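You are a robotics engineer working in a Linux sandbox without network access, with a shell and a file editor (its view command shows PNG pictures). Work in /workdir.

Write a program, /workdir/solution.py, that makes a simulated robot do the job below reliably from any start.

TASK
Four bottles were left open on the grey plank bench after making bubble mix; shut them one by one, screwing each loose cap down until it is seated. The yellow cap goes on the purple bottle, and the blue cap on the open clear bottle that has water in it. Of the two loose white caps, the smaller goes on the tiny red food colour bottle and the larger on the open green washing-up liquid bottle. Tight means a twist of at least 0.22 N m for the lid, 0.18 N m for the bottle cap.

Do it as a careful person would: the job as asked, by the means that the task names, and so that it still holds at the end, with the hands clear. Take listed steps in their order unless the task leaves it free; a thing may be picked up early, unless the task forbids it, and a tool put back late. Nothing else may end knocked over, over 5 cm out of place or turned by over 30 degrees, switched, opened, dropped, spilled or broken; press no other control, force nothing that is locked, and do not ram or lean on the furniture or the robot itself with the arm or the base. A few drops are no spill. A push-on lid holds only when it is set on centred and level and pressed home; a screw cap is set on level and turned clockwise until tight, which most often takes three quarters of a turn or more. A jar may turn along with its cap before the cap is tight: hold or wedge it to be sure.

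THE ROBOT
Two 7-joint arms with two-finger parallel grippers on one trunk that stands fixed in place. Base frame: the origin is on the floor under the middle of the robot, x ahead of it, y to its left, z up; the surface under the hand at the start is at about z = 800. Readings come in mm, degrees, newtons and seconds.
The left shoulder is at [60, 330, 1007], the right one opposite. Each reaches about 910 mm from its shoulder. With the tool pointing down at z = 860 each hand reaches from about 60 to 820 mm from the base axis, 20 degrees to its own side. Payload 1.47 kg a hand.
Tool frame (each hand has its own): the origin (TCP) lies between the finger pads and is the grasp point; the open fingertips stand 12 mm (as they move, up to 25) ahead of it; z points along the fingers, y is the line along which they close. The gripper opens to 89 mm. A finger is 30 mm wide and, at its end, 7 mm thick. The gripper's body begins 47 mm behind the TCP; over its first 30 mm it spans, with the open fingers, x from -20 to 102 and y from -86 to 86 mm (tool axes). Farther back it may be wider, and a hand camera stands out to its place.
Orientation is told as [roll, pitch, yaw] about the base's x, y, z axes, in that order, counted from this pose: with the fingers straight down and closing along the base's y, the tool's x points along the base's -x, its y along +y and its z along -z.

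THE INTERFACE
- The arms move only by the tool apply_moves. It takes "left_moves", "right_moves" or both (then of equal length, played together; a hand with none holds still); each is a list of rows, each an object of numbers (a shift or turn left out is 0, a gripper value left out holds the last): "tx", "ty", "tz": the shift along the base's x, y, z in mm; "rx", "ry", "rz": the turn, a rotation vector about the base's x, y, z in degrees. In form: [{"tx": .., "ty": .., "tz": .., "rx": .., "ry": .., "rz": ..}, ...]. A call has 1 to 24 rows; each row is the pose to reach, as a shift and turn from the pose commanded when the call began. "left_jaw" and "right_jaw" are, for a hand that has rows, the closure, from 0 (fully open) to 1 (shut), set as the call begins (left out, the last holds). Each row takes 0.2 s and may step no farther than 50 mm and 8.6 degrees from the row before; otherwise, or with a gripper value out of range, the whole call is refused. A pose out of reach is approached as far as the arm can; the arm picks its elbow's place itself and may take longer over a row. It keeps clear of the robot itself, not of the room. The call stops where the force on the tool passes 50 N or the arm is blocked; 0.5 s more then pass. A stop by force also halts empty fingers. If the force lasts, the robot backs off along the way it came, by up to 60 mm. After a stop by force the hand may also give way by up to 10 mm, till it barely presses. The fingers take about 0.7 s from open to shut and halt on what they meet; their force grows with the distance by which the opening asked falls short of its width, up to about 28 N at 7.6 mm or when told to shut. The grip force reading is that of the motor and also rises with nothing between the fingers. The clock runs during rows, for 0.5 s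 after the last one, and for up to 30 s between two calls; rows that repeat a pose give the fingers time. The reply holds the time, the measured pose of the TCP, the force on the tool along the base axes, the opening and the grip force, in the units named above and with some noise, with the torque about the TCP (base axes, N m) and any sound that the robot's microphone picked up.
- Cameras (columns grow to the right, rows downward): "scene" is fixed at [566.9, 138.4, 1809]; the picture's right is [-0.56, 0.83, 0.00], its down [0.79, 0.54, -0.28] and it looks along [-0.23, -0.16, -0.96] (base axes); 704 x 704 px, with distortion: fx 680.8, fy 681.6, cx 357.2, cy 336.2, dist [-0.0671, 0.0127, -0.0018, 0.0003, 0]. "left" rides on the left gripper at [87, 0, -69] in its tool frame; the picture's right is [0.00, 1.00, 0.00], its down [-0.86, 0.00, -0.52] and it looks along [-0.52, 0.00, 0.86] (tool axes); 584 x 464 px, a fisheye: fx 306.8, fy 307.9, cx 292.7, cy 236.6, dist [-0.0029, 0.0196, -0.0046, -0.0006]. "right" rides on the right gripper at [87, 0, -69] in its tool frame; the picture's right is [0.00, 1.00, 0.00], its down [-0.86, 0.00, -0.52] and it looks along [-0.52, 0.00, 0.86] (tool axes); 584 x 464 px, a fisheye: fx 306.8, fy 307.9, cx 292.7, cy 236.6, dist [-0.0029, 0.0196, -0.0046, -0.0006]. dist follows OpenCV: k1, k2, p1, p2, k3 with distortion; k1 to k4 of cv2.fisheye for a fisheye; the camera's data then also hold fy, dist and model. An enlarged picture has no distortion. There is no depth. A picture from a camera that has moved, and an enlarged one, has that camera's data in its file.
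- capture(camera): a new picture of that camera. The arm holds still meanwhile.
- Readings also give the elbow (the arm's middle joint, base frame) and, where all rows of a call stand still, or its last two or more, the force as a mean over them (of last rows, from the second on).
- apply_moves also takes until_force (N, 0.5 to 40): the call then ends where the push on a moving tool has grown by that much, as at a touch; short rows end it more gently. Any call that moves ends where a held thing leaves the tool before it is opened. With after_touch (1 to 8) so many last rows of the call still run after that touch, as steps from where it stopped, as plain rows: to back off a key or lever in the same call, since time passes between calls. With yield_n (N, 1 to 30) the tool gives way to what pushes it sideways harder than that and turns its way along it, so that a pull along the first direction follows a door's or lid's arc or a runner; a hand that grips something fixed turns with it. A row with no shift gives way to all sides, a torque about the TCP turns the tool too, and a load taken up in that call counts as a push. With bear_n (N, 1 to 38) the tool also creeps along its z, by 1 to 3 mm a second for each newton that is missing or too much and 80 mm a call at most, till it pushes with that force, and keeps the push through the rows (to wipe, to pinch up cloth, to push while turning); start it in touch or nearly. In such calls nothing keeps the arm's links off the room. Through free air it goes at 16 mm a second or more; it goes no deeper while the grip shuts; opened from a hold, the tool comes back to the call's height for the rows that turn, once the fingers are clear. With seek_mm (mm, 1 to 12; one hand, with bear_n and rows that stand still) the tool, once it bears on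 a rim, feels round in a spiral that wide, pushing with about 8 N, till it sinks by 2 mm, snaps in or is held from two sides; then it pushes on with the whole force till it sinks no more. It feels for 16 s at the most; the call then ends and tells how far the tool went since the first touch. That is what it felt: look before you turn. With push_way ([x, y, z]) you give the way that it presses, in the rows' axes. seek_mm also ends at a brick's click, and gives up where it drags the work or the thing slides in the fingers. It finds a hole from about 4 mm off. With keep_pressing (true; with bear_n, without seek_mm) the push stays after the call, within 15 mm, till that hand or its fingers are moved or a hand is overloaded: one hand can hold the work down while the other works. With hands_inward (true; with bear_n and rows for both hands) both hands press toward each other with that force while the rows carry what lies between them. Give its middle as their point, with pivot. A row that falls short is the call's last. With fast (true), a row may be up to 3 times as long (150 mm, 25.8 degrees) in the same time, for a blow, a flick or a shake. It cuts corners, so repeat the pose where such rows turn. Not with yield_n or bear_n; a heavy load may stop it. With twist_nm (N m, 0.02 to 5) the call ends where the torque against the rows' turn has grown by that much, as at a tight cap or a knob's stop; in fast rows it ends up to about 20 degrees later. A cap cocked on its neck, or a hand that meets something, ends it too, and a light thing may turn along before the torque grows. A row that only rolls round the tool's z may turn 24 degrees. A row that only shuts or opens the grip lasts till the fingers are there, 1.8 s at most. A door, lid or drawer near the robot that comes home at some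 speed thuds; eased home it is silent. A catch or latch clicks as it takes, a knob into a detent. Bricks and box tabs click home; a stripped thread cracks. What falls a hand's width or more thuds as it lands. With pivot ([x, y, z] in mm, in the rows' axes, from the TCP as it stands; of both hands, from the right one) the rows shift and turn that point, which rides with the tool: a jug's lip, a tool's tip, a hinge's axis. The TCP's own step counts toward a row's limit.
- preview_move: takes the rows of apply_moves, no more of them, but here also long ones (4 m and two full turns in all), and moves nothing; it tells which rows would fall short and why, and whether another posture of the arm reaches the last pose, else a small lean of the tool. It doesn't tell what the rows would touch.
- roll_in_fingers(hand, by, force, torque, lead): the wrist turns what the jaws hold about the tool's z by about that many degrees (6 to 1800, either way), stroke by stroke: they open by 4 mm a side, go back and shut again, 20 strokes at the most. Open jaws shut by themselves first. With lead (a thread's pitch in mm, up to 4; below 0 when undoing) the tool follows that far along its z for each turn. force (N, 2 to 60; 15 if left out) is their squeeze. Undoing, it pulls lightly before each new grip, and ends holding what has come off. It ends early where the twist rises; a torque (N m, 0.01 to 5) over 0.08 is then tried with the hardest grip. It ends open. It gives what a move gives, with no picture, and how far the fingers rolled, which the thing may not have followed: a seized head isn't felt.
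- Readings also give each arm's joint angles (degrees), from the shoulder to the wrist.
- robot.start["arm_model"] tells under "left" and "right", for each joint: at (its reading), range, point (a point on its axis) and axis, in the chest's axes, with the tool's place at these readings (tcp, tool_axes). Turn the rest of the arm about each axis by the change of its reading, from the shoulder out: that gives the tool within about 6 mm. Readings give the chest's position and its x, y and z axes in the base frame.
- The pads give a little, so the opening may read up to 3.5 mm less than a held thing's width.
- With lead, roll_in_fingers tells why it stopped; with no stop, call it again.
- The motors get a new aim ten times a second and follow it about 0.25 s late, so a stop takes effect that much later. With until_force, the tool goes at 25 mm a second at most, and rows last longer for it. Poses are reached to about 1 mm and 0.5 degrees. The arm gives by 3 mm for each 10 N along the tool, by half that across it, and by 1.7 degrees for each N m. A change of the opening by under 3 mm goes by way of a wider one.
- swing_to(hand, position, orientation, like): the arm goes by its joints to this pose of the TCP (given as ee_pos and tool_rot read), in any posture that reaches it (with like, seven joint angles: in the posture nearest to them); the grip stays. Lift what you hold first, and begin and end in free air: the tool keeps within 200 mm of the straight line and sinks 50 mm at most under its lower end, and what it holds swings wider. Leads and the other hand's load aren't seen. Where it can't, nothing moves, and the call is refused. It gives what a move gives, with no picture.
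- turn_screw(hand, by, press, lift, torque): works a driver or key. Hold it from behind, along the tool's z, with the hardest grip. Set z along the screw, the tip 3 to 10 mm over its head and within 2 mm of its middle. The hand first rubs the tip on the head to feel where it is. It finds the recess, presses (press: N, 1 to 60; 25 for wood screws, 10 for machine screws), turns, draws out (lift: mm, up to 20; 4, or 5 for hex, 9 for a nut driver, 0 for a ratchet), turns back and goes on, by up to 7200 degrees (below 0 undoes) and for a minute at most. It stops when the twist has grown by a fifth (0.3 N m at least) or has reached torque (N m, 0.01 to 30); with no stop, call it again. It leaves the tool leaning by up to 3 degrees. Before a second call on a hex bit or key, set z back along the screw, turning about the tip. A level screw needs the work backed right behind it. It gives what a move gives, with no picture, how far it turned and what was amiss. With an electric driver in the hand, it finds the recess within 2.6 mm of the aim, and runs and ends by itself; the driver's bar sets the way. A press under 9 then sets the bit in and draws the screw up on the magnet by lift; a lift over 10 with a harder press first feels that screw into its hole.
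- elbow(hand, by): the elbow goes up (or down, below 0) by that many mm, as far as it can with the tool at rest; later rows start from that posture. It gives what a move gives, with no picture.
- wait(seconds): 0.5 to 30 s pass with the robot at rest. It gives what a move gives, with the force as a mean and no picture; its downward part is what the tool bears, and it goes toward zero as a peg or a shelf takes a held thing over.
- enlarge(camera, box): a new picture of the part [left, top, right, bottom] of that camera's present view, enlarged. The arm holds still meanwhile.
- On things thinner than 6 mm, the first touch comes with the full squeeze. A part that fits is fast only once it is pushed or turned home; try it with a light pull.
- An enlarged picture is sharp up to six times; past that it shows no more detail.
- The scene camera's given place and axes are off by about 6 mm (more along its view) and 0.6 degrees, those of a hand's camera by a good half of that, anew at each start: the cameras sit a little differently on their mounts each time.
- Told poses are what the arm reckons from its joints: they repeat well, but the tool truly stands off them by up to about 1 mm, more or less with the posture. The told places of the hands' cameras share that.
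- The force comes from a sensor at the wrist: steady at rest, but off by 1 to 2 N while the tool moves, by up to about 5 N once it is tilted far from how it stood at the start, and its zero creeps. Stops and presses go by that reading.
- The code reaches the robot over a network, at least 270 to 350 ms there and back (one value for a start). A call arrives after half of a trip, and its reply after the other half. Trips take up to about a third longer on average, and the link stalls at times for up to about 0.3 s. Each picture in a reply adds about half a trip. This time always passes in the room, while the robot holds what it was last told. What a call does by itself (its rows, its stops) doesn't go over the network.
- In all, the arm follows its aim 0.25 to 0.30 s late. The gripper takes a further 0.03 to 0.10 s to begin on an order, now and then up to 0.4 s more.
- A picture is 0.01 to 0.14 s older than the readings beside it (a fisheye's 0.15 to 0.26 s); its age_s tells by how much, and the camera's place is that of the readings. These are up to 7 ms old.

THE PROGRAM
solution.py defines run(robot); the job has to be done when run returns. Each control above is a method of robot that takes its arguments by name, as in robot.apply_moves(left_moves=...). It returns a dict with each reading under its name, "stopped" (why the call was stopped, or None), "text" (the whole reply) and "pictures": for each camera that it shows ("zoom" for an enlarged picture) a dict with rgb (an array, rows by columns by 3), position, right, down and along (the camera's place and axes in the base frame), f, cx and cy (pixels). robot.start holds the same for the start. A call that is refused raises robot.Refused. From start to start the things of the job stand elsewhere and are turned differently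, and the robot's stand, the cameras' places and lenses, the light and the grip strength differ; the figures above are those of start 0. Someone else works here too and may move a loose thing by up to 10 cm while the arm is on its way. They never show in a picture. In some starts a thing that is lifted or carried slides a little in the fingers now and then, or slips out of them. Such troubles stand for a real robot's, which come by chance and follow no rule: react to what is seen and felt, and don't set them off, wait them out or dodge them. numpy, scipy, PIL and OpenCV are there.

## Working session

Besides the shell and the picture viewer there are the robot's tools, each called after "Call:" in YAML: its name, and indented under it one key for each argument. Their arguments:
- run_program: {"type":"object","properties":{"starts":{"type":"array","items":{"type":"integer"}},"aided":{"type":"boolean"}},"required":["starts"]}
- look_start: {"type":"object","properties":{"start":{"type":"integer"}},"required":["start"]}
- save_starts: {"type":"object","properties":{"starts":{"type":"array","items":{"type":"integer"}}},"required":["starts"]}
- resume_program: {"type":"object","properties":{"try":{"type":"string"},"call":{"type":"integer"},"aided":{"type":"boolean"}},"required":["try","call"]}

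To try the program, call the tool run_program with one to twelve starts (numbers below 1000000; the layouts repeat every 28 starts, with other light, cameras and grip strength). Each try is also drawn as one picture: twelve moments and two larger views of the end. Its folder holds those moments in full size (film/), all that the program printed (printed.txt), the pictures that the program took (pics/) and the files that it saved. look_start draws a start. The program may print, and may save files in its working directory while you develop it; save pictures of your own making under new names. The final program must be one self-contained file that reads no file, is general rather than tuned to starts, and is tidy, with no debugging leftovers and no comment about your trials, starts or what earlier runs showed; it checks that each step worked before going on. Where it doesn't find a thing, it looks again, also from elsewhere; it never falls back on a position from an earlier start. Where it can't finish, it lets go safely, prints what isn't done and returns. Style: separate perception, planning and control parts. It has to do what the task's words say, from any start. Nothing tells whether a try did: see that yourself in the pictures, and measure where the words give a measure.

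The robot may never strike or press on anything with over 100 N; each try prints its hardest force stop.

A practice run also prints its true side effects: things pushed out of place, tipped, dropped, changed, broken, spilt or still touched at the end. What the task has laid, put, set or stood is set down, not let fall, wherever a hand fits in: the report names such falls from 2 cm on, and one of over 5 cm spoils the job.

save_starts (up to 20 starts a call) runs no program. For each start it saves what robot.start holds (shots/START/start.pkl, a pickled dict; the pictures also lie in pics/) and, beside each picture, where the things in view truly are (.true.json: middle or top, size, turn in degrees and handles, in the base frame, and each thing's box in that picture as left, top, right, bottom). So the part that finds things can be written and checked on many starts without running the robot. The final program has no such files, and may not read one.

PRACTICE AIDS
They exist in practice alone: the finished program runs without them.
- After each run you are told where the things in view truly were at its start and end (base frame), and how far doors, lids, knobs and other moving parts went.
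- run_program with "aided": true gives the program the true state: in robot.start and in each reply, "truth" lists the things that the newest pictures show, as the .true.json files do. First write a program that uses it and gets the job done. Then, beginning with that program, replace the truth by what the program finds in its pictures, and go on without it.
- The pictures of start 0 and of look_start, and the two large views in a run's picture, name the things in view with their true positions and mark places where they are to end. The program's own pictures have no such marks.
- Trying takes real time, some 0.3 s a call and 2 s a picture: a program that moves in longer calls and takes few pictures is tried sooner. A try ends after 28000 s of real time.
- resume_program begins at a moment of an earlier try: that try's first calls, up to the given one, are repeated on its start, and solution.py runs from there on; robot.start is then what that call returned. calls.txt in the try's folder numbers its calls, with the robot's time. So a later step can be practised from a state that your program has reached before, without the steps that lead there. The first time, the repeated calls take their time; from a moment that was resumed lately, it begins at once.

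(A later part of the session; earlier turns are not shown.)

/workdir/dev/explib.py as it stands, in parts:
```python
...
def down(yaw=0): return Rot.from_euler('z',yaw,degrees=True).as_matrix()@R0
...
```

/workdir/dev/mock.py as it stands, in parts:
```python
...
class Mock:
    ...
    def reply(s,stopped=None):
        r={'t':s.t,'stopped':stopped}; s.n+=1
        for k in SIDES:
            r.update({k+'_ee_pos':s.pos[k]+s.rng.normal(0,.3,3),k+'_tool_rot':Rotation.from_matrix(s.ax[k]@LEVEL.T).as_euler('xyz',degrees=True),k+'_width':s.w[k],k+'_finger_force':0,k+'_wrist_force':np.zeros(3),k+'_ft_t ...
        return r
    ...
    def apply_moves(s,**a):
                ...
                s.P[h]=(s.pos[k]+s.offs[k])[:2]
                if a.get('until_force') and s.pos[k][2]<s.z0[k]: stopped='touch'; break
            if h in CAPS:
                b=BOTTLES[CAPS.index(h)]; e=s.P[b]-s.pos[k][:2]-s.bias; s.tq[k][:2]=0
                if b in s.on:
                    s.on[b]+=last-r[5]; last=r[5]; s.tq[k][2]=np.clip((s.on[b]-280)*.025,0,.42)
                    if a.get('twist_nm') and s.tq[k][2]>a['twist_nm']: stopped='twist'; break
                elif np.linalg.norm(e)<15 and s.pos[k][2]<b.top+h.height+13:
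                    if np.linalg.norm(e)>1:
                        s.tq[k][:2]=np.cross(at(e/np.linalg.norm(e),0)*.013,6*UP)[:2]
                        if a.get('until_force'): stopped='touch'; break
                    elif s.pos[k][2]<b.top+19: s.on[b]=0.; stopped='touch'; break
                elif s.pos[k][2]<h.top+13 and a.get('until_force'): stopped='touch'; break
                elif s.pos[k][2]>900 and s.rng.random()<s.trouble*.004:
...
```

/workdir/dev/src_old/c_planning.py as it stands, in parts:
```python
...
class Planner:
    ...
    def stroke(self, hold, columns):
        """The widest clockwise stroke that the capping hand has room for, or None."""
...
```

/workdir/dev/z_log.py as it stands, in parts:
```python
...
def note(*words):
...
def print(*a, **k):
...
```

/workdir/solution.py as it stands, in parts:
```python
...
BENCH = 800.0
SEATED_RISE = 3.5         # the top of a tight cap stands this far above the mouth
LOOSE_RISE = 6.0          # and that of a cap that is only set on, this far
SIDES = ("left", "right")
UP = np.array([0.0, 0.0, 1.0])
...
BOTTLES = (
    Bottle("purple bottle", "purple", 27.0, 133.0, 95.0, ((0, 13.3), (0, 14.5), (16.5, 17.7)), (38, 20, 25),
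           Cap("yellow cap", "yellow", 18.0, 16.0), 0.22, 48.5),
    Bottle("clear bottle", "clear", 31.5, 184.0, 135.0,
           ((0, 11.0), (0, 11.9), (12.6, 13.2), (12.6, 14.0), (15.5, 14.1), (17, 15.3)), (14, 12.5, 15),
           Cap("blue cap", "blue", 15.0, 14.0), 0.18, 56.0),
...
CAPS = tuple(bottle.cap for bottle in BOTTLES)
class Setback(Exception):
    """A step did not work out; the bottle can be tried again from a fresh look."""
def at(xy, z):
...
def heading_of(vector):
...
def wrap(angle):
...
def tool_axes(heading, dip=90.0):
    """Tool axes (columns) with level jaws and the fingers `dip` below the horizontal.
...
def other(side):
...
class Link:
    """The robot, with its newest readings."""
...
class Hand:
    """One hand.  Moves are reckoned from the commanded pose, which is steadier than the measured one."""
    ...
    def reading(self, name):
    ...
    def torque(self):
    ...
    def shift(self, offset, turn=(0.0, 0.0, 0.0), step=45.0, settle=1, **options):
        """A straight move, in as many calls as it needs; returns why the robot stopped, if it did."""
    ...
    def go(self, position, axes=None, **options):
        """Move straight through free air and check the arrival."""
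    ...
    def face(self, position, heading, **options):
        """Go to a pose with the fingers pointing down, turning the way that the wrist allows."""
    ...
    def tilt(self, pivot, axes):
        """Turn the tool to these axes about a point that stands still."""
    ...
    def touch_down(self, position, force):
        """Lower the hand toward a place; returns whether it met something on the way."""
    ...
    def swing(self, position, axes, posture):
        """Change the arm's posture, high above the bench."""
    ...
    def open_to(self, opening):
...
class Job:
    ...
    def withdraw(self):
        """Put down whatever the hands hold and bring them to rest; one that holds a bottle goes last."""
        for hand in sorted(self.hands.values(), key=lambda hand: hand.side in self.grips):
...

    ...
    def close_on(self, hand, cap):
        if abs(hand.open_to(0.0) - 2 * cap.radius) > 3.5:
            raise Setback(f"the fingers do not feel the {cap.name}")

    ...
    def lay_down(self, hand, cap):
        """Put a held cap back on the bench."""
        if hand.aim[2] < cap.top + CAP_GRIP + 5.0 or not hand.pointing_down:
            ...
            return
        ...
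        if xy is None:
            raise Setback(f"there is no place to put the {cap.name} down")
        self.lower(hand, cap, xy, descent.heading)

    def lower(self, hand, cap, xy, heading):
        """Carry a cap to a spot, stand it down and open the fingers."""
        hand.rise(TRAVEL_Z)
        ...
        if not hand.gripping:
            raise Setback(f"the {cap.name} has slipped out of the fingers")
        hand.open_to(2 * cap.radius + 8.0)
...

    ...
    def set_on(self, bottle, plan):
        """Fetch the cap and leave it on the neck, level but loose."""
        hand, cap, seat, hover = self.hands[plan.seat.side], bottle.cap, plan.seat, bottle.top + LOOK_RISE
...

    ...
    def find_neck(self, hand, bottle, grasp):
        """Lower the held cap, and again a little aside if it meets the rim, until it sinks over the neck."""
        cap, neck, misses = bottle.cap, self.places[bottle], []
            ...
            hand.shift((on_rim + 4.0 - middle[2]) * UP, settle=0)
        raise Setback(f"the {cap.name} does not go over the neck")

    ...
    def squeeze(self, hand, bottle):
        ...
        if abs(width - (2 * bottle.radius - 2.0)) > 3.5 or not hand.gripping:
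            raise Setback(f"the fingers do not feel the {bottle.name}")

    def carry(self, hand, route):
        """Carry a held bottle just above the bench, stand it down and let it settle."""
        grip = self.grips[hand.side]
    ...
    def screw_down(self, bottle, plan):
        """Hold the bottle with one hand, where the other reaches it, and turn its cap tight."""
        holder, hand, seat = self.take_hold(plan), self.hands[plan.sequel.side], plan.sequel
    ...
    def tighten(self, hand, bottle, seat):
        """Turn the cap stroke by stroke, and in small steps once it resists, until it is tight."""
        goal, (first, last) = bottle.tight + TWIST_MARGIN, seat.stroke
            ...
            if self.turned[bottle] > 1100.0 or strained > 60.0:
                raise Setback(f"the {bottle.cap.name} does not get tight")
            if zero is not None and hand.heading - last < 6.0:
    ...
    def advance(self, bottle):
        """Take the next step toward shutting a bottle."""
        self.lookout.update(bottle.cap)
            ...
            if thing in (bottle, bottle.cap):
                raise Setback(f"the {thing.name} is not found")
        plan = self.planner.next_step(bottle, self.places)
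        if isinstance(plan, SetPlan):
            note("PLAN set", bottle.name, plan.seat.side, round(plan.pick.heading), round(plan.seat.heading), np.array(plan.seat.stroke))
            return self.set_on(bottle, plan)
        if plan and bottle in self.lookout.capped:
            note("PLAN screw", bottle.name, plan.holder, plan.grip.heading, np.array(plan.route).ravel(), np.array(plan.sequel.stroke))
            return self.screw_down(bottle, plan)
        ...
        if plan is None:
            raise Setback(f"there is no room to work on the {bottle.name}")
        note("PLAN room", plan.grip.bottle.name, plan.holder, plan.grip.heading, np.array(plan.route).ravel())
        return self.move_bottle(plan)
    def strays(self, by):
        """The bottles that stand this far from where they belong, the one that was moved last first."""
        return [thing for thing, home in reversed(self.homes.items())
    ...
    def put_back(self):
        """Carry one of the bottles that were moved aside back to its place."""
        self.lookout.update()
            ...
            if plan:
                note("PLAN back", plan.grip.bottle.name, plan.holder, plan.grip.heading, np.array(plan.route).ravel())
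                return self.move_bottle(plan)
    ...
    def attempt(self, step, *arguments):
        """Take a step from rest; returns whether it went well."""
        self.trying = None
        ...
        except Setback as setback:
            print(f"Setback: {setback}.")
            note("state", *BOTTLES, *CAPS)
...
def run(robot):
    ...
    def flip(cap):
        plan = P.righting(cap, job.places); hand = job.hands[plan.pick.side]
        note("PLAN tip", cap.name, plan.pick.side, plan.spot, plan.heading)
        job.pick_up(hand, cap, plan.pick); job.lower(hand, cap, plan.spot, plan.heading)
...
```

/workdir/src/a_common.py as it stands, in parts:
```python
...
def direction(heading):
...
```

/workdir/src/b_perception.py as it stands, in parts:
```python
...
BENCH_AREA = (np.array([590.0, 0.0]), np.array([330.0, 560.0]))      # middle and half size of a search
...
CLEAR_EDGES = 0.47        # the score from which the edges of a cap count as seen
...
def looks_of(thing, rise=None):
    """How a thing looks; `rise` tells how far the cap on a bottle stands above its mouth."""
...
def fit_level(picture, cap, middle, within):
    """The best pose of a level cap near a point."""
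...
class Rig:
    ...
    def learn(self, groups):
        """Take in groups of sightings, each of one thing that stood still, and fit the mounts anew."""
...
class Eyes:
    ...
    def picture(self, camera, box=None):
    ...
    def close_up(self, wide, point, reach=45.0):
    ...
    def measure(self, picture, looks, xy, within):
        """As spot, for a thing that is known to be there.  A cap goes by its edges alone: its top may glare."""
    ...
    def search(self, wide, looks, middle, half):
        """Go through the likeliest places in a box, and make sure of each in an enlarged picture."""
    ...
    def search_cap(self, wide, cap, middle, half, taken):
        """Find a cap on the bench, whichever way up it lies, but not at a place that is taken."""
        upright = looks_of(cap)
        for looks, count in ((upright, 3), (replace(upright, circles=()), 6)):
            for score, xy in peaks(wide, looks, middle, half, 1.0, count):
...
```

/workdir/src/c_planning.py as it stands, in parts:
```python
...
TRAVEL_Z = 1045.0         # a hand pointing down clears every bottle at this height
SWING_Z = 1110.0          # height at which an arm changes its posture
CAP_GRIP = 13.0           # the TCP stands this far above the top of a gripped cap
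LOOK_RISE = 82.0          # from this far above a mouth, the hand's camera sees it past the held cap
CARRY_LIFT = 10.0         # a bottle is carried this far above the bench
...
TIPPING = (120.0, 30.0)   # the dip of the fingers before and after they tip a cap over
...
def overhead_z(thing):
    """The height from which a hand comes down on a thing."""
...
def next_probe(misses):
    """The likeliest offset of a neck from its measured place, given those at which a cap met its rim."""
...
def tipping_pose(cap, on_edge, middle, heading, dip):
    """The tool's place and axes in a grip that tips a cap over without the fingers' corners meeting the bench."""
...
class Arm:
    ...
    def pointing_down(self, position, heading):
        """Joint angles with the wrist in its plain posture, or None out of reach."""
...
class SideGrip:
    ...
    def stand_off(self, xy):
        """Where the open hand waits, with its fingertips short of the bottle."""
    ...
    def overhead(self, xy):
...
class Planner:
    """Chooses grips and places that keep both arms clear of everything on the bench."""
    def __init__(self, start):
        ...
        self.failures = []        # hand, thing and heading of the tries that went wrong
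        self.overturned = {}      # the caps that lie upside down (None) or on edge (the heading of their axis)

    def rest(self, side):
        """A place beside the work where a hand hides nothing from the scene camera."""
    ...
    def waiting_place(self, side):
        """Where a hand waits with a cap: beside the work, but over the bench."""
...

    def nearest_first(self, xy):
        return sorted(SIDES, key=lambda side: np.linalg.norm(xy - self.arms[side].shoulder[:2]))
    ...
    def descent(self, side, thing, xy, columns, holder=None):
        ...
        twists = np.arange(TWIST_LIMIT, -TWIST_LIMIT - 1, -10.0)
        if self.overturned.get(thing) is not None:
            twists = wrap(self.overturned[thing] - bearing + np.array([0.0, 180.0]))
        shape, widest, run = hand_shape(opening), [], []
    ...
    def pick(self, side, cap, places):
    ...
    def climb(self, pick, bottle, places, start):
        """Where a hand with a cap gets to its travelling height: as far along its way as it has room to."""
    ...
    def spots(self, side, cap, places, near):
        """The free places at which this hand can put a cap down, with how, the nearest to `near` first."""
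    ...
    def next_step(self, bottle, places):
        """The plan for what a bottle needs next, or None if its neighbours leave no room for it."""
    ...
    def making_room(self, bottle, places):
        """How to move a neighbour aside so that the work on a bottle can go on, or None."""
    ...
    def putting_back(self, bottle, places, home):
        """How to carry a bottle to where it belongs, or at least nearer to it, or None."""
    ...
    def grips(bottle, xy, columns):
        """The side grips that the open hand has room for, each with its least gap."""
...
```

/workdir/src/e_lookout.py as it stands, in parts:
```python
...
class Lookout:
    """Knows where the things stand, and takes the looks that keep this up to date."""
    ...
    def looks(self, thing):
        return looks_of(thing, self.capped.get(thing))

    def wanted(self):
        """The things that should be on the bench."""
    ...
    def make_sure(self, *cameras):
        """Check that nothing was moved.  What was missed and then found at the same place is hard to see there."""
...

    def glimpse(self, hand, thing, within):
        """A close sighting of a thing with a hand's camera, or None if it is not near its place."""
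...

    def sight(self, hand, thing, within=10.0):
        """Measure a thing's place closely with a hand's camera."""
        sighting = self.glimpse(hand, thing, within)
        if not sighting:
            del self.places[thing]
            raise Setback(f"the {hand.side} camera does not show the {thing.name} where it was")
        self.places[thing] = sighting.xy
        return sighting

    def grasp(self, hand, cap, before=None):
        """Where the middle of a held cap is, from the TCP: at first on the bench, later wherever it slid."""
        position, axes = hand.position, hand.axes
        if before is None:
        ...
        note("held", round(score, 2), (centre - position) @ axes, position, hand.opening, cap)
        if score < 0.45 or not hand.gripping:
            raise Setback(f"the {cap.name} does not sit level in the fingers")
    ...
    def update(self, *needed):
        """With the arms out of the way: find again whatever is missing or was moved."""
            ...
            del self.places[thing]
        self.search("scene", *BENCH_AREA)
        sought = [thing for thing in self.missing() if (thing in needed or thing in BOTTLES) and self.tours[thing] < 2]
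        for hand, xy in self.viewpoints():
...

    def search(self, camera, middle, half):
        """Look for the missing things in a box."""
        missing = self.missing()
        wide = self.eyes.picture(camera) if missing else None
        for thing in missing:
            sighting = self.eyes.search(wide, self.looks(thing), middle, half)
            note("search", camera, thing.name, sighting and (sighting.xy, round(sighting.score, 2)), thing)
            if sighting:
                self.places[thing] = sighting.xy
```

```bash
cd /workdir && sed -i 's/(replace(upright, circles=()), 6)/(replace(upright, circles=()), 8)/' src/b_perception.py && python - <<'EOF'
p='src/c_planning.py'; s=open(p).read()
s=s.replace('''        self.overturned = {}      # the caps that lie upside down (None) or on edge (the heading of their axis)
''','''        self.overturned = {}      # the caps that do not lie upright, and which way their top faces
''')
s=s.replace('''        if self.overturned.get(thing) is not None:
            twists = wrap(self.overturned[thing] - bearing''','''        if self.on_edge(thing):
            twists = wrap(heading_of(self.overturned[thing]) - bearing''')
s=s.replace('''    def nearest_first(self''','''    def on_edge(self, thing):
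        return self.overturned.get(thing, UP)[2] == 0.0

    def nearest_first(self''')
open(p,'w').write(s)

p='src/e_lookout.py'; s=open(p).read()
s=s.replace('''        return looks_of(thing, self.capped.get(thing))
''','''        return replace(looks_of(thing, self.capped.get(thing)), on_edge=self.planner.on_edge(thing))
''')
a=s.index('    def glimpse('); b=s.index('    def grasp(')
s=s[:a]+'''    def sight(self, hand, thing, within=10.0):
        """Measure a thing's place closely with a hand's camera."""
        xy, looks = self.places.pop(thing), self.looks(thing)
        close = self.eyes.close_up(self.eyes.picture(hand.side), at(xy, looks.top))
        sighting = self.eyes.measure(close, looks, xy, within)
        note("sight", thing.name, sighting and (sighting.xy, round(sighting.score, 2)), xy, thing, *([thing.cap] if thing in self.capped else []))
        if not sighting:
            raise Setback(f"the {hand.side} camera does not show the {thing.name} as it should be")
        self.places[thing] = sighting.xy
        return sighting

'''+s[b:]
s=s.replace('''        if score < 0.45 or not hand.gripping:''','''        if score < CLEAR_EDGES or not hand.gripping:''')
a=s.index('    def search(self, camera')
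s=s[:a]+'''    def search(self, camera, middle, half):
        """Look for the missing things in a box."""
        missing = self.missing()
        wide = self.eyes.picture(camera) if missing else None
        for thing in missing:
            find = self.find_cap if thing in CAPS else self.find_bottle
            sighting = find(wide, thing, middle, half)
            note("search", camera, thing.name, sighting and (sighting.xy, round(sighting.score, 2), sighting.facing), self.capped.get(thing), thing)
            if sighting:
                self.places[thing] = sighting.xy

    def find_cap(self, wide, cap, middle, half):
        sighting = cap in self.wanted() and self.eyes.search_cap(wide, cap, middle, half, self.places.values())
        self.planner.overturned.pop(cap, None)
        if sighting and sighting.facing[2] < 1.0:
            self.planner.overturned[cap] = sighting.facing
        return sighting

    def find_bottle(self, wide, bottle, middle, half):
        """Unless its cap is tight or known to be elsewhere, a bottle may turn up with or without it."""
        rises = [self.capped.get(bottle)]
        if rises != [SEATED_RISE] and bottle.cap not in self.places and bottle.cap != self.carried:
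            rises = [None, LOOSE_RISE]
        found = [(self.eyes.search(wide, looks_of(bottle, rise), middle, half), rise) for rise in rises]
        sighting, rise = max(found, key=lambda f: f[0].score - looks_of(bottle, f[1]).least if f[0] else -1.0)
        if sighting and rise:
            self.capped[bottle] = rise
        elif sighting:
            self.capped.pop(bottle, None)
        return sighting
'''
s=s.replace('''        self.search("scene", *BENCH_AREA)
        sought''','''        self.search("scene", *BENCH_AREA)
        sought''')
open(p,'w').write(s)
EOF
cat > src/f_job.py <<'EOF'


# ======================================================================================
# Control: the job
# ======================================================================================

PITCH = 3.0               # lead of the threads
TWIST_MARGIN = 0.08       # twist beyond the least that counts as tight, N m
LEAST_TURN = 150.0        # a cap that jams before it has turned this far is cocked, not tight
PROBES = 20               # tries to find the neck with a cap
PATIENCE = 9              # setbacks after which a bottle is given up


class Job:
    def __init__(self, robot):
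        self.link = Link(robot)
        self.planner = Planner(robot.start)
        self.hands = {side: Hand(self.link, side, self.planner.arms[side]) for side in SIDES}
        self.lookout = Lookout(self.link, self.planner, self.hands)
        self.places = self.lookout.places
        self.grips = {}           # the hands whose fingers are round a bottle
        self.homes = {}           # where the things that were moved belong
        self.turned = Counter()   # how far each bottle's cap has been screwed on
        self.trying = None        # hand, thing and heading of the approach that is under way

    # ---- going back to rest ------------------------------------------------------------

    def withdraw(self):
        """Put down whatever the hands hold and bring them to rest; one that holds a bottle goes last."""
        carrier = None
        for hand in sorted(self.hands.values(), key=lambda hand: hand.side in self.grips):
            if hand.side in self.grips:
                self.let_go(hand)
            elif hand.gripping and self.lookout.carried and hand.aim[2] > BENCH + 65.0:
                hand.rise(TRAVEL_Z)
                hand.face(self.planner.waiting_place(hand.side), 0.0)
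                carrier = hand
                continue
            elif hand.asked == 0.0:
                self.release(hand)
            self.park(hand)
        if carrier and carrier.gripping:
            self.lay_down(carrier, self.lookout.carried)
        self.lookout.carried = None
        if carrier:
            self.park(carrier)

    def release(self, hand):
        """Open the fingers where they are; a cap that hangs just above the bench is first stood down."""
        if hand.gripping and self.lookout.carried:
            hand.touch_down(hand.aim - 25.0 * UP, 3.0)
        hand.open_to(hand.opening + 12.0)

    def park(self, hand):
        place = self.planner.rest(hand.side)
        if hand.pointing_down and np.linalg.norm(hand.position - place) < 10.0:
            return
        if hand.pointing_down and hand.aim[2] < SWING_Z + 10.0:
            hand.rise(TRAVEL_Z)
            hand.face(place, 0.0)
        else:
            hand.rise(SWING_Z)
            hand.swing(place, tool_axes(0.0), hand.arm.pointing_down(place, 0.0))

    # ---- caps on the bench -------------------------------------------------------------

    def close_on(self, hand, cap):
        if abs(hand.open_to(0.0) - 2 * cap.radius) > 3.5:
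            raise Setback(f"the fingers do not feel the {cap.name}")

    def pick_up(self, hand, cap, pick):
        """Close the fingers on a cap that lies on the bench."""
        self.trying = hand.side, cap, pick.heading
        hand.face(at(self.places[cap], TRAVEL_Z), pick.heading, opening=pick.opening)
        self.lookout.make_sure("scene", hand.side)
        hand.go(at(self.places[cap], BENCH + (72.0 if self.planner.on_edge(cap) else 58.0)))
        xy = self.lookout.sight(hand, cap).xy
        self.homes.setdefault(cap, xy)
        hand.go(at(xy, cap.top + CAP_GRIP), step=15.0)
        del self.places[cap]
        self.close_on(hand, cap)
        self.lookout.carried = cap

    def lay_down(self, hand, cap):
        """Put a held cap back on the bench."""
        self.lookout.update()
        xy, descent = next(self.planner.spots(hand.side, cap, self.places, self.homes[cap]), (None, None))
        if xy is None:
            raise Setback(f"there is no place to put the {cap.name} down")
        self.lower(hand, cap, xy, descent.heading)

    def lower(self, hand, cap, xy, heading):
        """Carry a cap to a spot, stand it down and open the fingers."""
        hand.rise(TRAVEL_Z)
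        hand.face(at(xy, TRAVEL_Z), heading)
        self.lookout.make_sure("scene")
        hand.go(at(xy, cap.top + CAP_GRIP + 22.0))
        hand.touch_down(at(xy, cap.top + CAP_GRIP - 2.0), 3.0)
        if not hand.gripping:
            raise Setback(f"the {cap.name} has slipped out of the fingers")
        hand.open_to(2 * cap.radius + 8.0)
        self.lookout.carried = None

    def right(self, cap, plan):
        """Take an overturned cap to a roomy spot, and tip it over there: twice if it is upside down."""
        hand, on_edge = self.hands[plan.pick.side], self.planner.on_edge(cap)
        self.pick_up(hand, cap, plan.pick)
        self.trying = hand.side, "tipping", plan.heading
        self.lower(hand, cap, plan.spot, plan.heading)
        if not on_edge:
            self.tip_over(hand, cap, plan, False)
        self.tip_over(hand, cap, plan, True)

    def tip_over(self, hand, cap, plan, on_edge):
        """Give the cap that lies between the open fingers a quarter turn."""
        before, after = (cap.radius, cap.height / 2) if on_edge else (cap.height / 2, cap.radius)
        middle, lifted = at(plan.spot, BENCH + before), at(plan.spot, BENCH + cap.radius + 10.0)
        position, axes = tipping_pose(cap, on_edge, middle, plan.heading, TIPPING[0])
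        if not hand.pointing_down:
            hand.go(*tipping_pose(cap, on_edge, middle + 3.0 * UP, plan.heading, TIPPING[1]))
            hand.tilt(middle + 3.0 * UP, axes)
        hand.go(position, axes)
        self.close_on(hand, cap)
        self.lookout.carried = cap
        hand.go(position + lifted - middle, settle=0)
        hand.tilt(lifted, tool_axes(plan.heading, TIPPING[1]))
        hand.touch_down(hand.aim - (lifted[2] - BENCH - after + 3.0) * UP, 3.0)
        hand.open_to(2 * cap.radius + 8.0)
        self.lookout.carried = None
        note("tipped", hand.position, cap)

    # ---- setting a cap on --------------------------------------------------------------

    def set_on(self, bottle, plan):
        """Fetch the cap and leave it on the neck, level but loose."""
        hand, cap, seat, hover = self.hands[plan.seat.side], bottle.cap, plan.seat, bottle.top + LOOK_RISE
        self.trying = hand.side, bottle, seat.heading
        hand.face(at(self.places[bottle], overhead_z(bottle)), seat.stroke[0], opening=seat.opening)
        self.lookout.make_sure("scene", hand.side)
        sightings = []
        for heading in seat.stroke:
            hand.face(at(self.places[bottle], hover), heading)
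            sightings.append(self.lookout.sight(hand, bottle))
        self.lookout.eyes.rig.learn([sightings])
        note("neck", [s.xy for s in sightings])
        hand.rise(TRAVEL_Z)

        self.pick_up(hand, cap, plan.pick)
        grasp = self.lookout.grasp(hand, cap)
        self.trying = hand.side, bottle, seat.heading
        hand.go(hand.aim + 25.0 * UP, settle=0)
        hand.go(self.planner.climb(plan.pick, bottle, self.places, hand.aim), settle=0)
        hand.face(at(self.places[bottle], overhead_z(bottle)), seat.heading)
        self.lookout.make_sure("scene", hand.side)
        hand.go(at(self.places[bottle], hover))
        self.lookout.sight(hand, bottle)
        self.find_neck(hand, bottle, self.lookout.grasp(hand, cap, grasp))

        hand.open_to(seat.opening)
        self.lookout.carried, self.lookout.capped[bottle], self.turned[bottle] = None, LOOSE_RISE, 0.0
        hand.rise(bottle.top + 55.0)
        self.lookout.sight(hand, bottle, 6.0)

    def find_neck(self, hand, bottle, grasp):
        """Lower the held cap, and again a little aside if it meets the rim, until it sinks over the neck."""
        cap, neck, misses = bottle.cap, self.places[bottle], []
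        on_rim = bottle.top + cap.height / 2
        for _ in range(PROBES):
            aim = at(neck + next_probe(misses), on_rim) - hand.axes @ grasp
            hand.go(aim + (4.0 if misses else 9.0) * UP)
            hand.touch_down(aim - 14.0 * UP, 3.0)
            if not hand.gripping:
                raise Setback(f"the {cap.name} has slipped out of the fingers")
            if abs((hand.position + hand.axes @ grasp)[2] - on_rim) > 2.0:
                with suppress(Setback):
                    grasp = self.lookout.grasp(hand, cap, grasp)
            middle = hand.position + hand.axes @ grasp
            note("contact", middle - at(neck, on_rim), ((middle - at(neck, on_rim)) @ hand.axes)[:2], hand.reading("wrist_force"), cap, bottle)
            if middle[2] < on_rim - 6.0:
                self.places[bottle] = middle[:2]
                return
            misses.append(middle[:2] - neck)
            hand.shift((on_rim + 4.0 - middle[2]) * UP, settle=0)
        raise Setback(f"the {cap.name} does not go over the neck")

    # ---- bottles -----------------------------------------------------------------------

    def take_hold(self, plan):
        hand, grip, bottle = self.hands[plan.holder], plan.grip, plan.grip.bottle
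        self.trying = hand.side, bottle, grip.heading
        hand.swing(grip.overhead(self.places[bottle]), grip.axes, plan.posture)
        self.lookout.make_sure("scene", hand.side)
        low = grip.stand_off(self.places[bottle])
        hand.go(at(low, max(low[2], bottle.top - 10.0)), grip.axes, opening=grip.opening)
        xy = self.lookout.sight(hand, bottle).xy
        hand.go(grip.stand_off(xy))
        self.lookout.make_sure("scene")
        self.grips[hand.side] = grip
        hand.go(grip.position(xy), step=12.0)
        self.squeeze(hand, bottle)
        return hand

    def squeeze(self, hand, bottle):
        width = hand.open_to(bottle.squeeze)
        note("holding", width, hand.reading("finger_force"), hand.reading("wrist_force"), bottle)
        if abs(width - (2 * bottle.radius - 2.0)) > 3.5 or not hand.gripping:
            raise Setback(f"the fingers do not feel the {bottle.name}")

    def carry(self, hand, route):
        """Carry a held bottle just above the bench, stand it down and let it settle."""
        grip = self.grips[hand.side]
        self.homes[grip.bottle] = self.homes.pop(grip.bottle, route[0])
        hand.go(hand.aim + CARRY_LIFT * UP, step=14.0, settle=0)
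        for xy in route[1:]:
            hand.go(grip.position(xy) + CARRY_LIFT * UP, step=14.0, settle=0)
            note("carry", hand.position, hand.opening, grip.bottle)
        self.stand_down(hand)
        hand.open_to(2 * grip.bottle.radius + 8.0)
        note("stood", hand.position, grip.bottle)

    def stand_down(self, hand):
        grip = self.grips[hand.side]
        xy = self.places[grip.bottle] = (hand.aim + grip.depth * grip.axes[:, 2])[:2]
        if hand.gripping and hand.aim[2] > grip.position(xy)[2] + 2.0:
            hand.touch_down(grip.position(xy) - 5.0 * UP, 4.0)

    def let_go(self, hand):
        if hand.gripping:
            self.stand_down(hand)
        grip = self.grips.pop(hand.side)
        hand.open_to(grip.opening)
        hand.go(grip.stand_off((hand.aim + grip.depth * grip.axes[:, 2])[:2]), step=15.0)

    def move_bottle(self, plan):
        self.carry(self.take_hold(plan), plan.route)

    # ---- screwing ----------------------------------------------------------------------

    def screw_down(self, bottle, plan):
        """Hold the bottle with one hand, where the other reaches it, and turn its cap tight."""
        holder, hand, seat = self.take_hold(plan), self.hands[plan.sequel.side], plan.sequel
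        if len(plan.route) > 1:
            self.carry(holder, plan.route)
            holder.go(plan.grip.position(self.places[bottle]), step=5.0)
            self.squeeze(holder, bottle)
        hand.face(at(self.places[bottle], overhead_z(bottle)), seat.stroke[0], opening=seat.opening)
        self.lookout.make_sure("scene")
        hand.go(at(self.places[bottle], bottle.top + 55.0))
        xy = self.lookout.sight(hand, bottle, 12.0).xy
        hand.go(at(xy, bottle.top + LOOSE_RISE + CAP_GRIP), step=15.0)
        self.tighten(hand, bottle, seat)
        if self.turned[bottle] < LEAST_TURN:
            self.take_off(hand, bottle, seat)
            raise Setback(f"the {bottle.cap.name} was cocked on its neck")
        hand.open_to(seat.opening)
        self.lookout.capped[bottle] = SEATED_RISE
        hand.rise(bottle.top + 55.0)
        self.lookout.sight(hand, bottle, 6.0)
        self.park(hand)
        if len(plan.route) > 1:
            self.carry(holder, plan.route[::-1])

    def regrip(self, hand, bottle, seat, heading):
        """Open the fingers and turn them back round the cap."""
        hand.open_to(seat.opening)
        hand.face(at(self.places[bottle], bottle.top + SEATED_RISE + 1.0 + CAP_GRIP), heading)

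    def tighten(self, hand, bottle, seat):
        """Turn the cap stroke by stroke, and in small steps once it resists, until it is tight."""
        goal, (first, last) = bottle.tight + TWIST_MARGIN, seat.stroke
        twist, strained, resists, zero = 0.0, 0.0, False, None
        while twist < goal:
            if self.turned[bottle] > 1100.0 or strained > 60.0:
                raise Setback(f"the {bottle.cap.name} does not get tight")
            if zero is not None and hand.heading - last < 6.0:
                self.regrip(hand, bottle, seat, first)
                zero = None
            if zero is None:
                zero = hand.torque[2]
                self.close_on(hand, bottle.cap)
                note("regrip", hand.opening, hand.reading("wrist_force"), zero)
            before = hand.heading
            if resists:
                step = float(np.clip((goal - twist) / 0.04, 2.0, 6.0))
                hand.shift(np.zeros(3), -step * UP)
                strained += step
            elif self.turned[bottle] < 90.0:
                resists = hand.shift(np.zeros(3), (last - before) * UP, settle=0, twist_nm=0.08, bear_n=4.0)
            else:
                sink = PITCH * (last - before) / 360.0
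                resists = hand.shift(sink * UP, (last - before) * UP, settle=0, twist_nm=0.08)
            self.turned[bottle] += before - hand.heading
            twist = hand.torque[2] - zero
            resists = resists or twist > 0.06
            note("turn", round(self.turned[bottle]), round(twist, 2), bool(resists), round(hand.position[2] - bottle.top, 1), hand.reading("wrist_force"), round(self.hands[other(hand.side)].torque[2], 2), bottle.cap, bottle)

    def take_off(self, hand, bottle, seat):
        """Unscrew a cap and lift it off its neck."""
        span = seat.stroke[0] - seat.stroke[1]
        while self.turned[bottle] > -90.0:
            self.regrip(hand, bottle, seat, seat.stroke[1])
            self.close_on(hand, bottle.cap)
            hand.shift(PITCH * span / 360.0 * UP, span * UP)
            self.turned[bottle] -= span
            note("undo", round(self.turned[bottle]), hand.reading("wrist_force"), bottle.cap, bottle)
        self.turned[bottle] = 0.0
        if hand.shift(20.0 * UP, step=5.0, until_force=6.0):
            raise Setback(f"the {bottle.cap.name} does not come off")
        del self.lookout.capped[bottle]
        self.lookout.carried = bottle.cap

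    # ---- the order of the work ---------------------------------------------------------

    def advance(self, bottle):
        """Take the next step toward shutting a bottle."""
        self.lookout.update(bottle.cap)
        for thing in self.lookout.missing():
            if thing in (bottle, bottle.cap):
                raise Setback(f"the {thing.name} is not found")
        plan = self.planner.next_step(bottle, self.places)
        if isinstance(plan, TipPlan):
            note("PLAN tip", bottle.cap.name, plan.pick.side, round(plan.pick.heading), plan.spot, round(plan.heading), self.planner.overturned[bottle.cap])
            return self.right(bottle.cap, plan)
        if isinstance(plan, SetPlan):
            note("PLAN set", bottle.name, plan.seat.side, round(plan.pick.heading), round(plan.seat.heading), np.array(plan.seat.stroke))
            return self.set_on(bottle, plan)
        if plan and bottle in self.lookout.capped:
            note("PLAN screw", bottle.name, plan.holder, plan.grip.heading, np.array(plan.route).ravel(), np.array(plan.sequel.stroke))
            return self.screw_down(bottle, plan)
        plan = plan or self.planner.making_room(bottle, self.places)
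        if plan is None:
            raise Setback(f"there is no room to work on the {bottle.name}")
        note("PLAN room", plan.grip.bottle.name, plan.holder, plan.grip.heading, np.array(plan.route).ravel())
        return self.move_bottle(plan)

    def unshut(self):
        return [bottle for bottle in BOTTLES if self.lookout.capped.get(bottle) != SEATED_RISE]

    def strays(self, by):
        """The bottles that stand this far from where they belong, the one that was moved last first."""
        return [thing for thing, home in reversed(self.homes.items())
                if thing in BOTTLES and thing in self.places and np.linalg.norm(self.places[thing] - home) > by]

    def put_back(self):
        """Carry one of the bottles that were moved aside back to its place."""
        self.lookout.update()
        for bottle in self.strays(22.0):
            plan = self.planner.putting_back(bottle, self.places, self.homes[bottle])
            if plan:
                note("PLAN back", plan.grip.bottle.name, plan.holder, plan.grip.heading, np.array(plan.route).ravel())
                return self.move_bottle(plan)
        return None

    def attempt(self, step, *arguments):
        """Take a step from rest; returns whether it went well."""
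        self.trying = None
        try:
            self.withdraw()
            step(*arguments)
        except Setback as setback:
            print(f"Setback: {setback}.")
            note("state", *BOTTLES, *CAPS)
            self.planner.failures += [self.trying] if self.trying else []
            return False
        return True

    def insist(self, step):
        return any(self.attempt(step) for _ in range(3))

    def work(self):
        self.insist(self.lookout.survey)
        setbacks = Counter()
        for _ in range(70):
            left = [bottle for bottle in self.unshut() if setbacks[bottle] < PATIENCE]
            if not left:
                break
            bottle = min(left, key=lambda bottle: setbacks[bottle] // 3)
            setbacks[bottle] += not self.attempt(self.advance, bottle)
        for _ in range(2 * len(BOTTLES)):
            if self.strays(30.0):
                self.attempt(self.put_back)
        self.report(self.insist(self.lookout.update))

    def report(self, at_rest):
        faults = [f"the {bottle.name} is not shut tight" for bottle in self.unshut()]
        faults += [f"the {thing.name} is not to be seen" for thing in self.lookout.missing()]
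        faults += [f"the {bottle.name} is not back at its place" for bottle in self.strays(45.0)]
        faults += [] if at_rest else ["the hands are not back at rest"]
        print(f"Not done: {'; '.join(faults)}." if faults else "All four bottles are shut tight.")


def run(robot):
    Job(robot).work()
EOF
cat > dev/x6.py <<'EOF'

# experiment: the fingers let the cap fall once on the way to each bottle; the first cap is also taken off once
_grasp, _dropped = Lookout.grasp, Counter()
def _dropping(self, hand, cap, before=None):
    if before is not None and _dropped[cap] < 1:
        _dropped[cap] += 1
        hand.rise(TRAVEL_Z); hand.face(at(hand.aim[:2] * [0, 1] + [self.planner.front + 50, 0], TRAVEL_Z), 0.0)
        hand.go(at(hand.aim, 930), tool_axes(0.0, 70.0)); hand.open_to(60); hand.go(at(hand.aim, TRAVEL_Z), tool_axes(0.0)); hand.open_to(0.0); note("DROPPED", cap)
    return _grasp(self, hand, cap, before)
Lookout.grasp = _dropping
_tighten = Job.tighten
def _early(self, hand, bottle, seat):
    global LEAST_TURN
    _tighten(self, hand, bottle, seat)
    LEAST_TURN = 150.0 if _dropped["undo"] or bottle is not BOTTLES[_which] else 500.0
    _dropped["undo"] += bottle is BOTTLES[_which]
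Job.tighten = _early
_which = np.random.default_rng().integers(4)
EOF
cat src/[a-f]_*.py dev/z_log.py dev/x6.py > solution.py; grep -n "best_pose\|peaks" dev/mock.py | cut -c1-80
```

```text
75:def peaks(picture,looks,middle,half,scale,count=1):
81:def best_pose(picture,cap,centres,axes,scale):
```

```bash
cd /workdir && python - <<'EOF'
p='dev/mock.py'; s=open(p).read()
s=s.replace("def best_pose(picture,cap,centres,axes,scale):","""def fit_level(picture,cap,middle,within):
    b=BOTTLES[CAPS.index(cap)]; xy=M.P[b] if b in M.on else M.P.get(cap)
    if xy is not None and np.abs(xy-middle[:2]).max()<=within and (middle[2]>830)==(b in M.on): return .9,at(xy+M.rng.normal(0,.2,2),middle[2]),UP
    return 0.,middle,UP
def fit_on_edge(picture,cap,xy,within): return 0.,at(xy,815),direction(0)
def is_hollow(*a): return False
def best_pose(picture,cap,centres,axes,scale=3):""")
s=s.replace("np.linalg.norm(e)>1:","np.linalg.norm(e)>1 and s.pos[k][2]>b.top+h.height+11:")
open(p,'w').write(s)
EOF
OMP_NUM_THREADS=1 python dev/mock.py '[0,6,7]' 1 2>&1 | tail -30
```

```text
   mock: COLLISION left [686.38 276.08 900.55] -4
Setback: the small white cap has slipped out of the fingers.
   mock: COLLISION left [686.31 276.05 887.96] -7
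Setback: the small white cap is not found.
Setback: the small white cap is not found.
Setback: the yellow cap is not found.
Setback: the yellow cap is not found.
Setback: the yellow cap is not found.
Setback: the blue cap is not found.
Setback: the blue cap is not found.
Setback: the blue cap is not found.
Setback: the small white cap is not found.
Setback: the small white cap is not found.
Setback: the small white cap is not found.
Setback: the yellow cap is not found.
Setback: the yellow cap is not found.
Setback: the yellow cap is not found.
Setback: the blue cap is not found.
Setback: the blue cap is not found.
Setback: the blue cap is not found.
Setback: the small white cap is not found.
Setback: the small white cap is not found.
Setback: the small white cap is not found.
Not done: the purple bottle is not shut tight; the clear bottle is not shut tight; the red bottle is not shut tight; the yellow cap is not to be seen; the small white cap is not to be seen.
  time 699 calls 273 {'purple': (-1, 0), 'clear': (-1, 1), 'red': (-1, 78), 'green': (293, 7)}
== 7
   mock: nudged purple bottle [ 661.09 -262.44]
Setback: the purple bottle is no longer seen at [ 576. -269.].
All four bottles are shut tight.
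  time 532 calls 233 {'purple': (293, 85), 'clear': (292, 0), 'red': (293, 0), 'green': (293, 1)}
```

```bash
cd /workdir && OMP_NUM_THREADS=1 python dev/mock.py '[6]' 1 v 2>&1 | grep -E "mock|Setback|PLAN|search" | head -40 | cut -c1-200
```

```text
   PLAN set purple bottle right 32 6 [ 96.03 -73.97]
   mock: slip [ 672.7  -266.57]
Setback: the yellow cap has slipped out of the fingers.
   search scene yellow cap None None
   search left yellow cap None None
   search left yellow cap None None
   search right yellow cap None None
   search right yellow cap None None
   search left yellow cap None None
   search left yellow cap None None
   search right yellow cap None None
   search right yellow cap None None
Setback: the yellow cap is not found.
   search scene yellow cap None None
   search left yellow cap None None
   search left yellow cap None None
   search right yellow cap None None
   search right yellow cap None None
   search left yellow cap None None
   search left yellow cap None None
   search right yellow cap None None
   search right yellow cap None None
Setback: the yellow cap is not found.
   search scene yellow cap None None
   PLAN set clear bottle right 15 25 [114.54 -55.46]
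   mock: nudged red bottle [686.42 276.36]
Setback: the red bottle is no longer seen at [740. 219.].
   search scene red bottle (array([686.23, 276.58]), 0.9, array([0., 0., 1.])) None
   search scene yellow cap None None
   PLAN set clear bottle right 45 25 [114.56 -55.44]
   mock: slip [ 581.81 -111.21]
Setback: the right hand was stopped: the held thing left the tool.
   search scene yellow cap None None
   search scene blue cap (array([ 581.79, -110.97]), 0.9, array([0., 0., 1.])) None
   PLAN room clear bottle left -60.0 [634.02 -67.72 562.37   6.39]
   search scene yellow cap None None
   PLAN set clear bottle right -27 64 [123.82 -46.18]
   mock: slip [564.81 -10.46]
Setback: the right hand was stopped: the held thing left the tool.
   search scene yellow cap None None
```

```bash
cd /workdir && ls && ls runs | tail -20 && wc -l src/*.py dev/*.py solution.py && cat dev/x6.py && cat dev/build.sh
```

```text
dev
pics
runs
shots
solution.py
src
start0
020_start1
020_start16
020_start18
020_start22
020_start23
020_start24
020_start25
020_start6
021_start0
021_start1
021_start18
021_start6
022_start18
022_start24
022_start3
022_start6
023_start10
023_start14
023_start4
023_start8
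   106 src/a_common.py
   373 src/b_perception.py
   598 src/c_planning.py
   177 src/d_motion.py
   164 src/e_lookout.py
   393 src/f_job.py
    29 dev/capset.py
    48 dev/exp_hold.py
    45 dev/explib.py
     9 dev/find.py
    26 dev/geo.py
    19 dev/kin.py
    14 dev/load.py
    94 dev/mock.py
     7 dev/mont.py
    10 dev/mp.py
    42 dev/plan_test.py
    12 dev/summ.py
     5 dev/t1.py
     5 dev/t10.py
    12 dev/t11.py
    13 dev/t12.py
    15 dev/t13.py
    26 dev/t14.py
    12 dev/t15.py
    32 dev/t16.py
    22 dev/t17.py
     6 dev/t18.py
    19 dev/t19.py
     9 dev/t2.py
    22 dev/t20.py
    19 dev/t21.py
     8 dev/t3.py
     7 dev/t4.py
    11 dev/t5.py
    32 dev/t6.py
    12 dev/t7.py
    20 dev/t8.py
    12 dev/t9.py
    20 dev/truth.py
    18 dev/x1.py
    14 dev/x2.py
    30 dev/x3.py
    26 dev/x4.py
    26 dev/x5.py
    18 dev/x6.py
    39 dev/z_log.py
  1868 solution.py
  4544 total

# experiment: the fingers let the cap fall once on the way to each bottle; the first cap is also taken off once
_grasp, _dropped = Lookout.grasp, Counter()
def _dropping(self, hand, cap, before=None):
    if before is not None and _dropped[cap] < 1:
        _dropped[cap] += 1
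        hand.rise(TRAVEL_Z); hand.face(at(hand.aim[:2] * [0, 1] + [self.planner.front + 50, 0], TRAVEL_Z), 0.0)
        hand.go(at(hand.aim, 930), tool_axes(0.0, 70.0)); hand.open_to(60); hand.go(at(hand.aim, TRAVEL_Z), tool_axes(0.0)); hand.open_to(0.0); note("DROPPED", cap)
    return _grasp(self, hand, cap, before)
Lookout.grasp = _dropping
_tighten = Job.tighten
def _early(self, hand, bottle, seat):
    global LEAST_TURN
    _tighten(self, hand, bottle, seat)
    LEAST_TURN = 150.0 if _dropped["undo"] or bottle is not BOTTLES[_which] else 500.0
    _dropped["undo"] += bottle is BOTTLES[_which]
Job.tighten = _early
_which = np.random.default_rng().integers(4)
#!/bin/bash
cd /workdir; cat src/[a-f]_*.py > solution.py; [ "$1" = final ] || cat dev/z_log.py >> solution.py; python -c "import ast;ast.parse(open('solution.py').read())"
```

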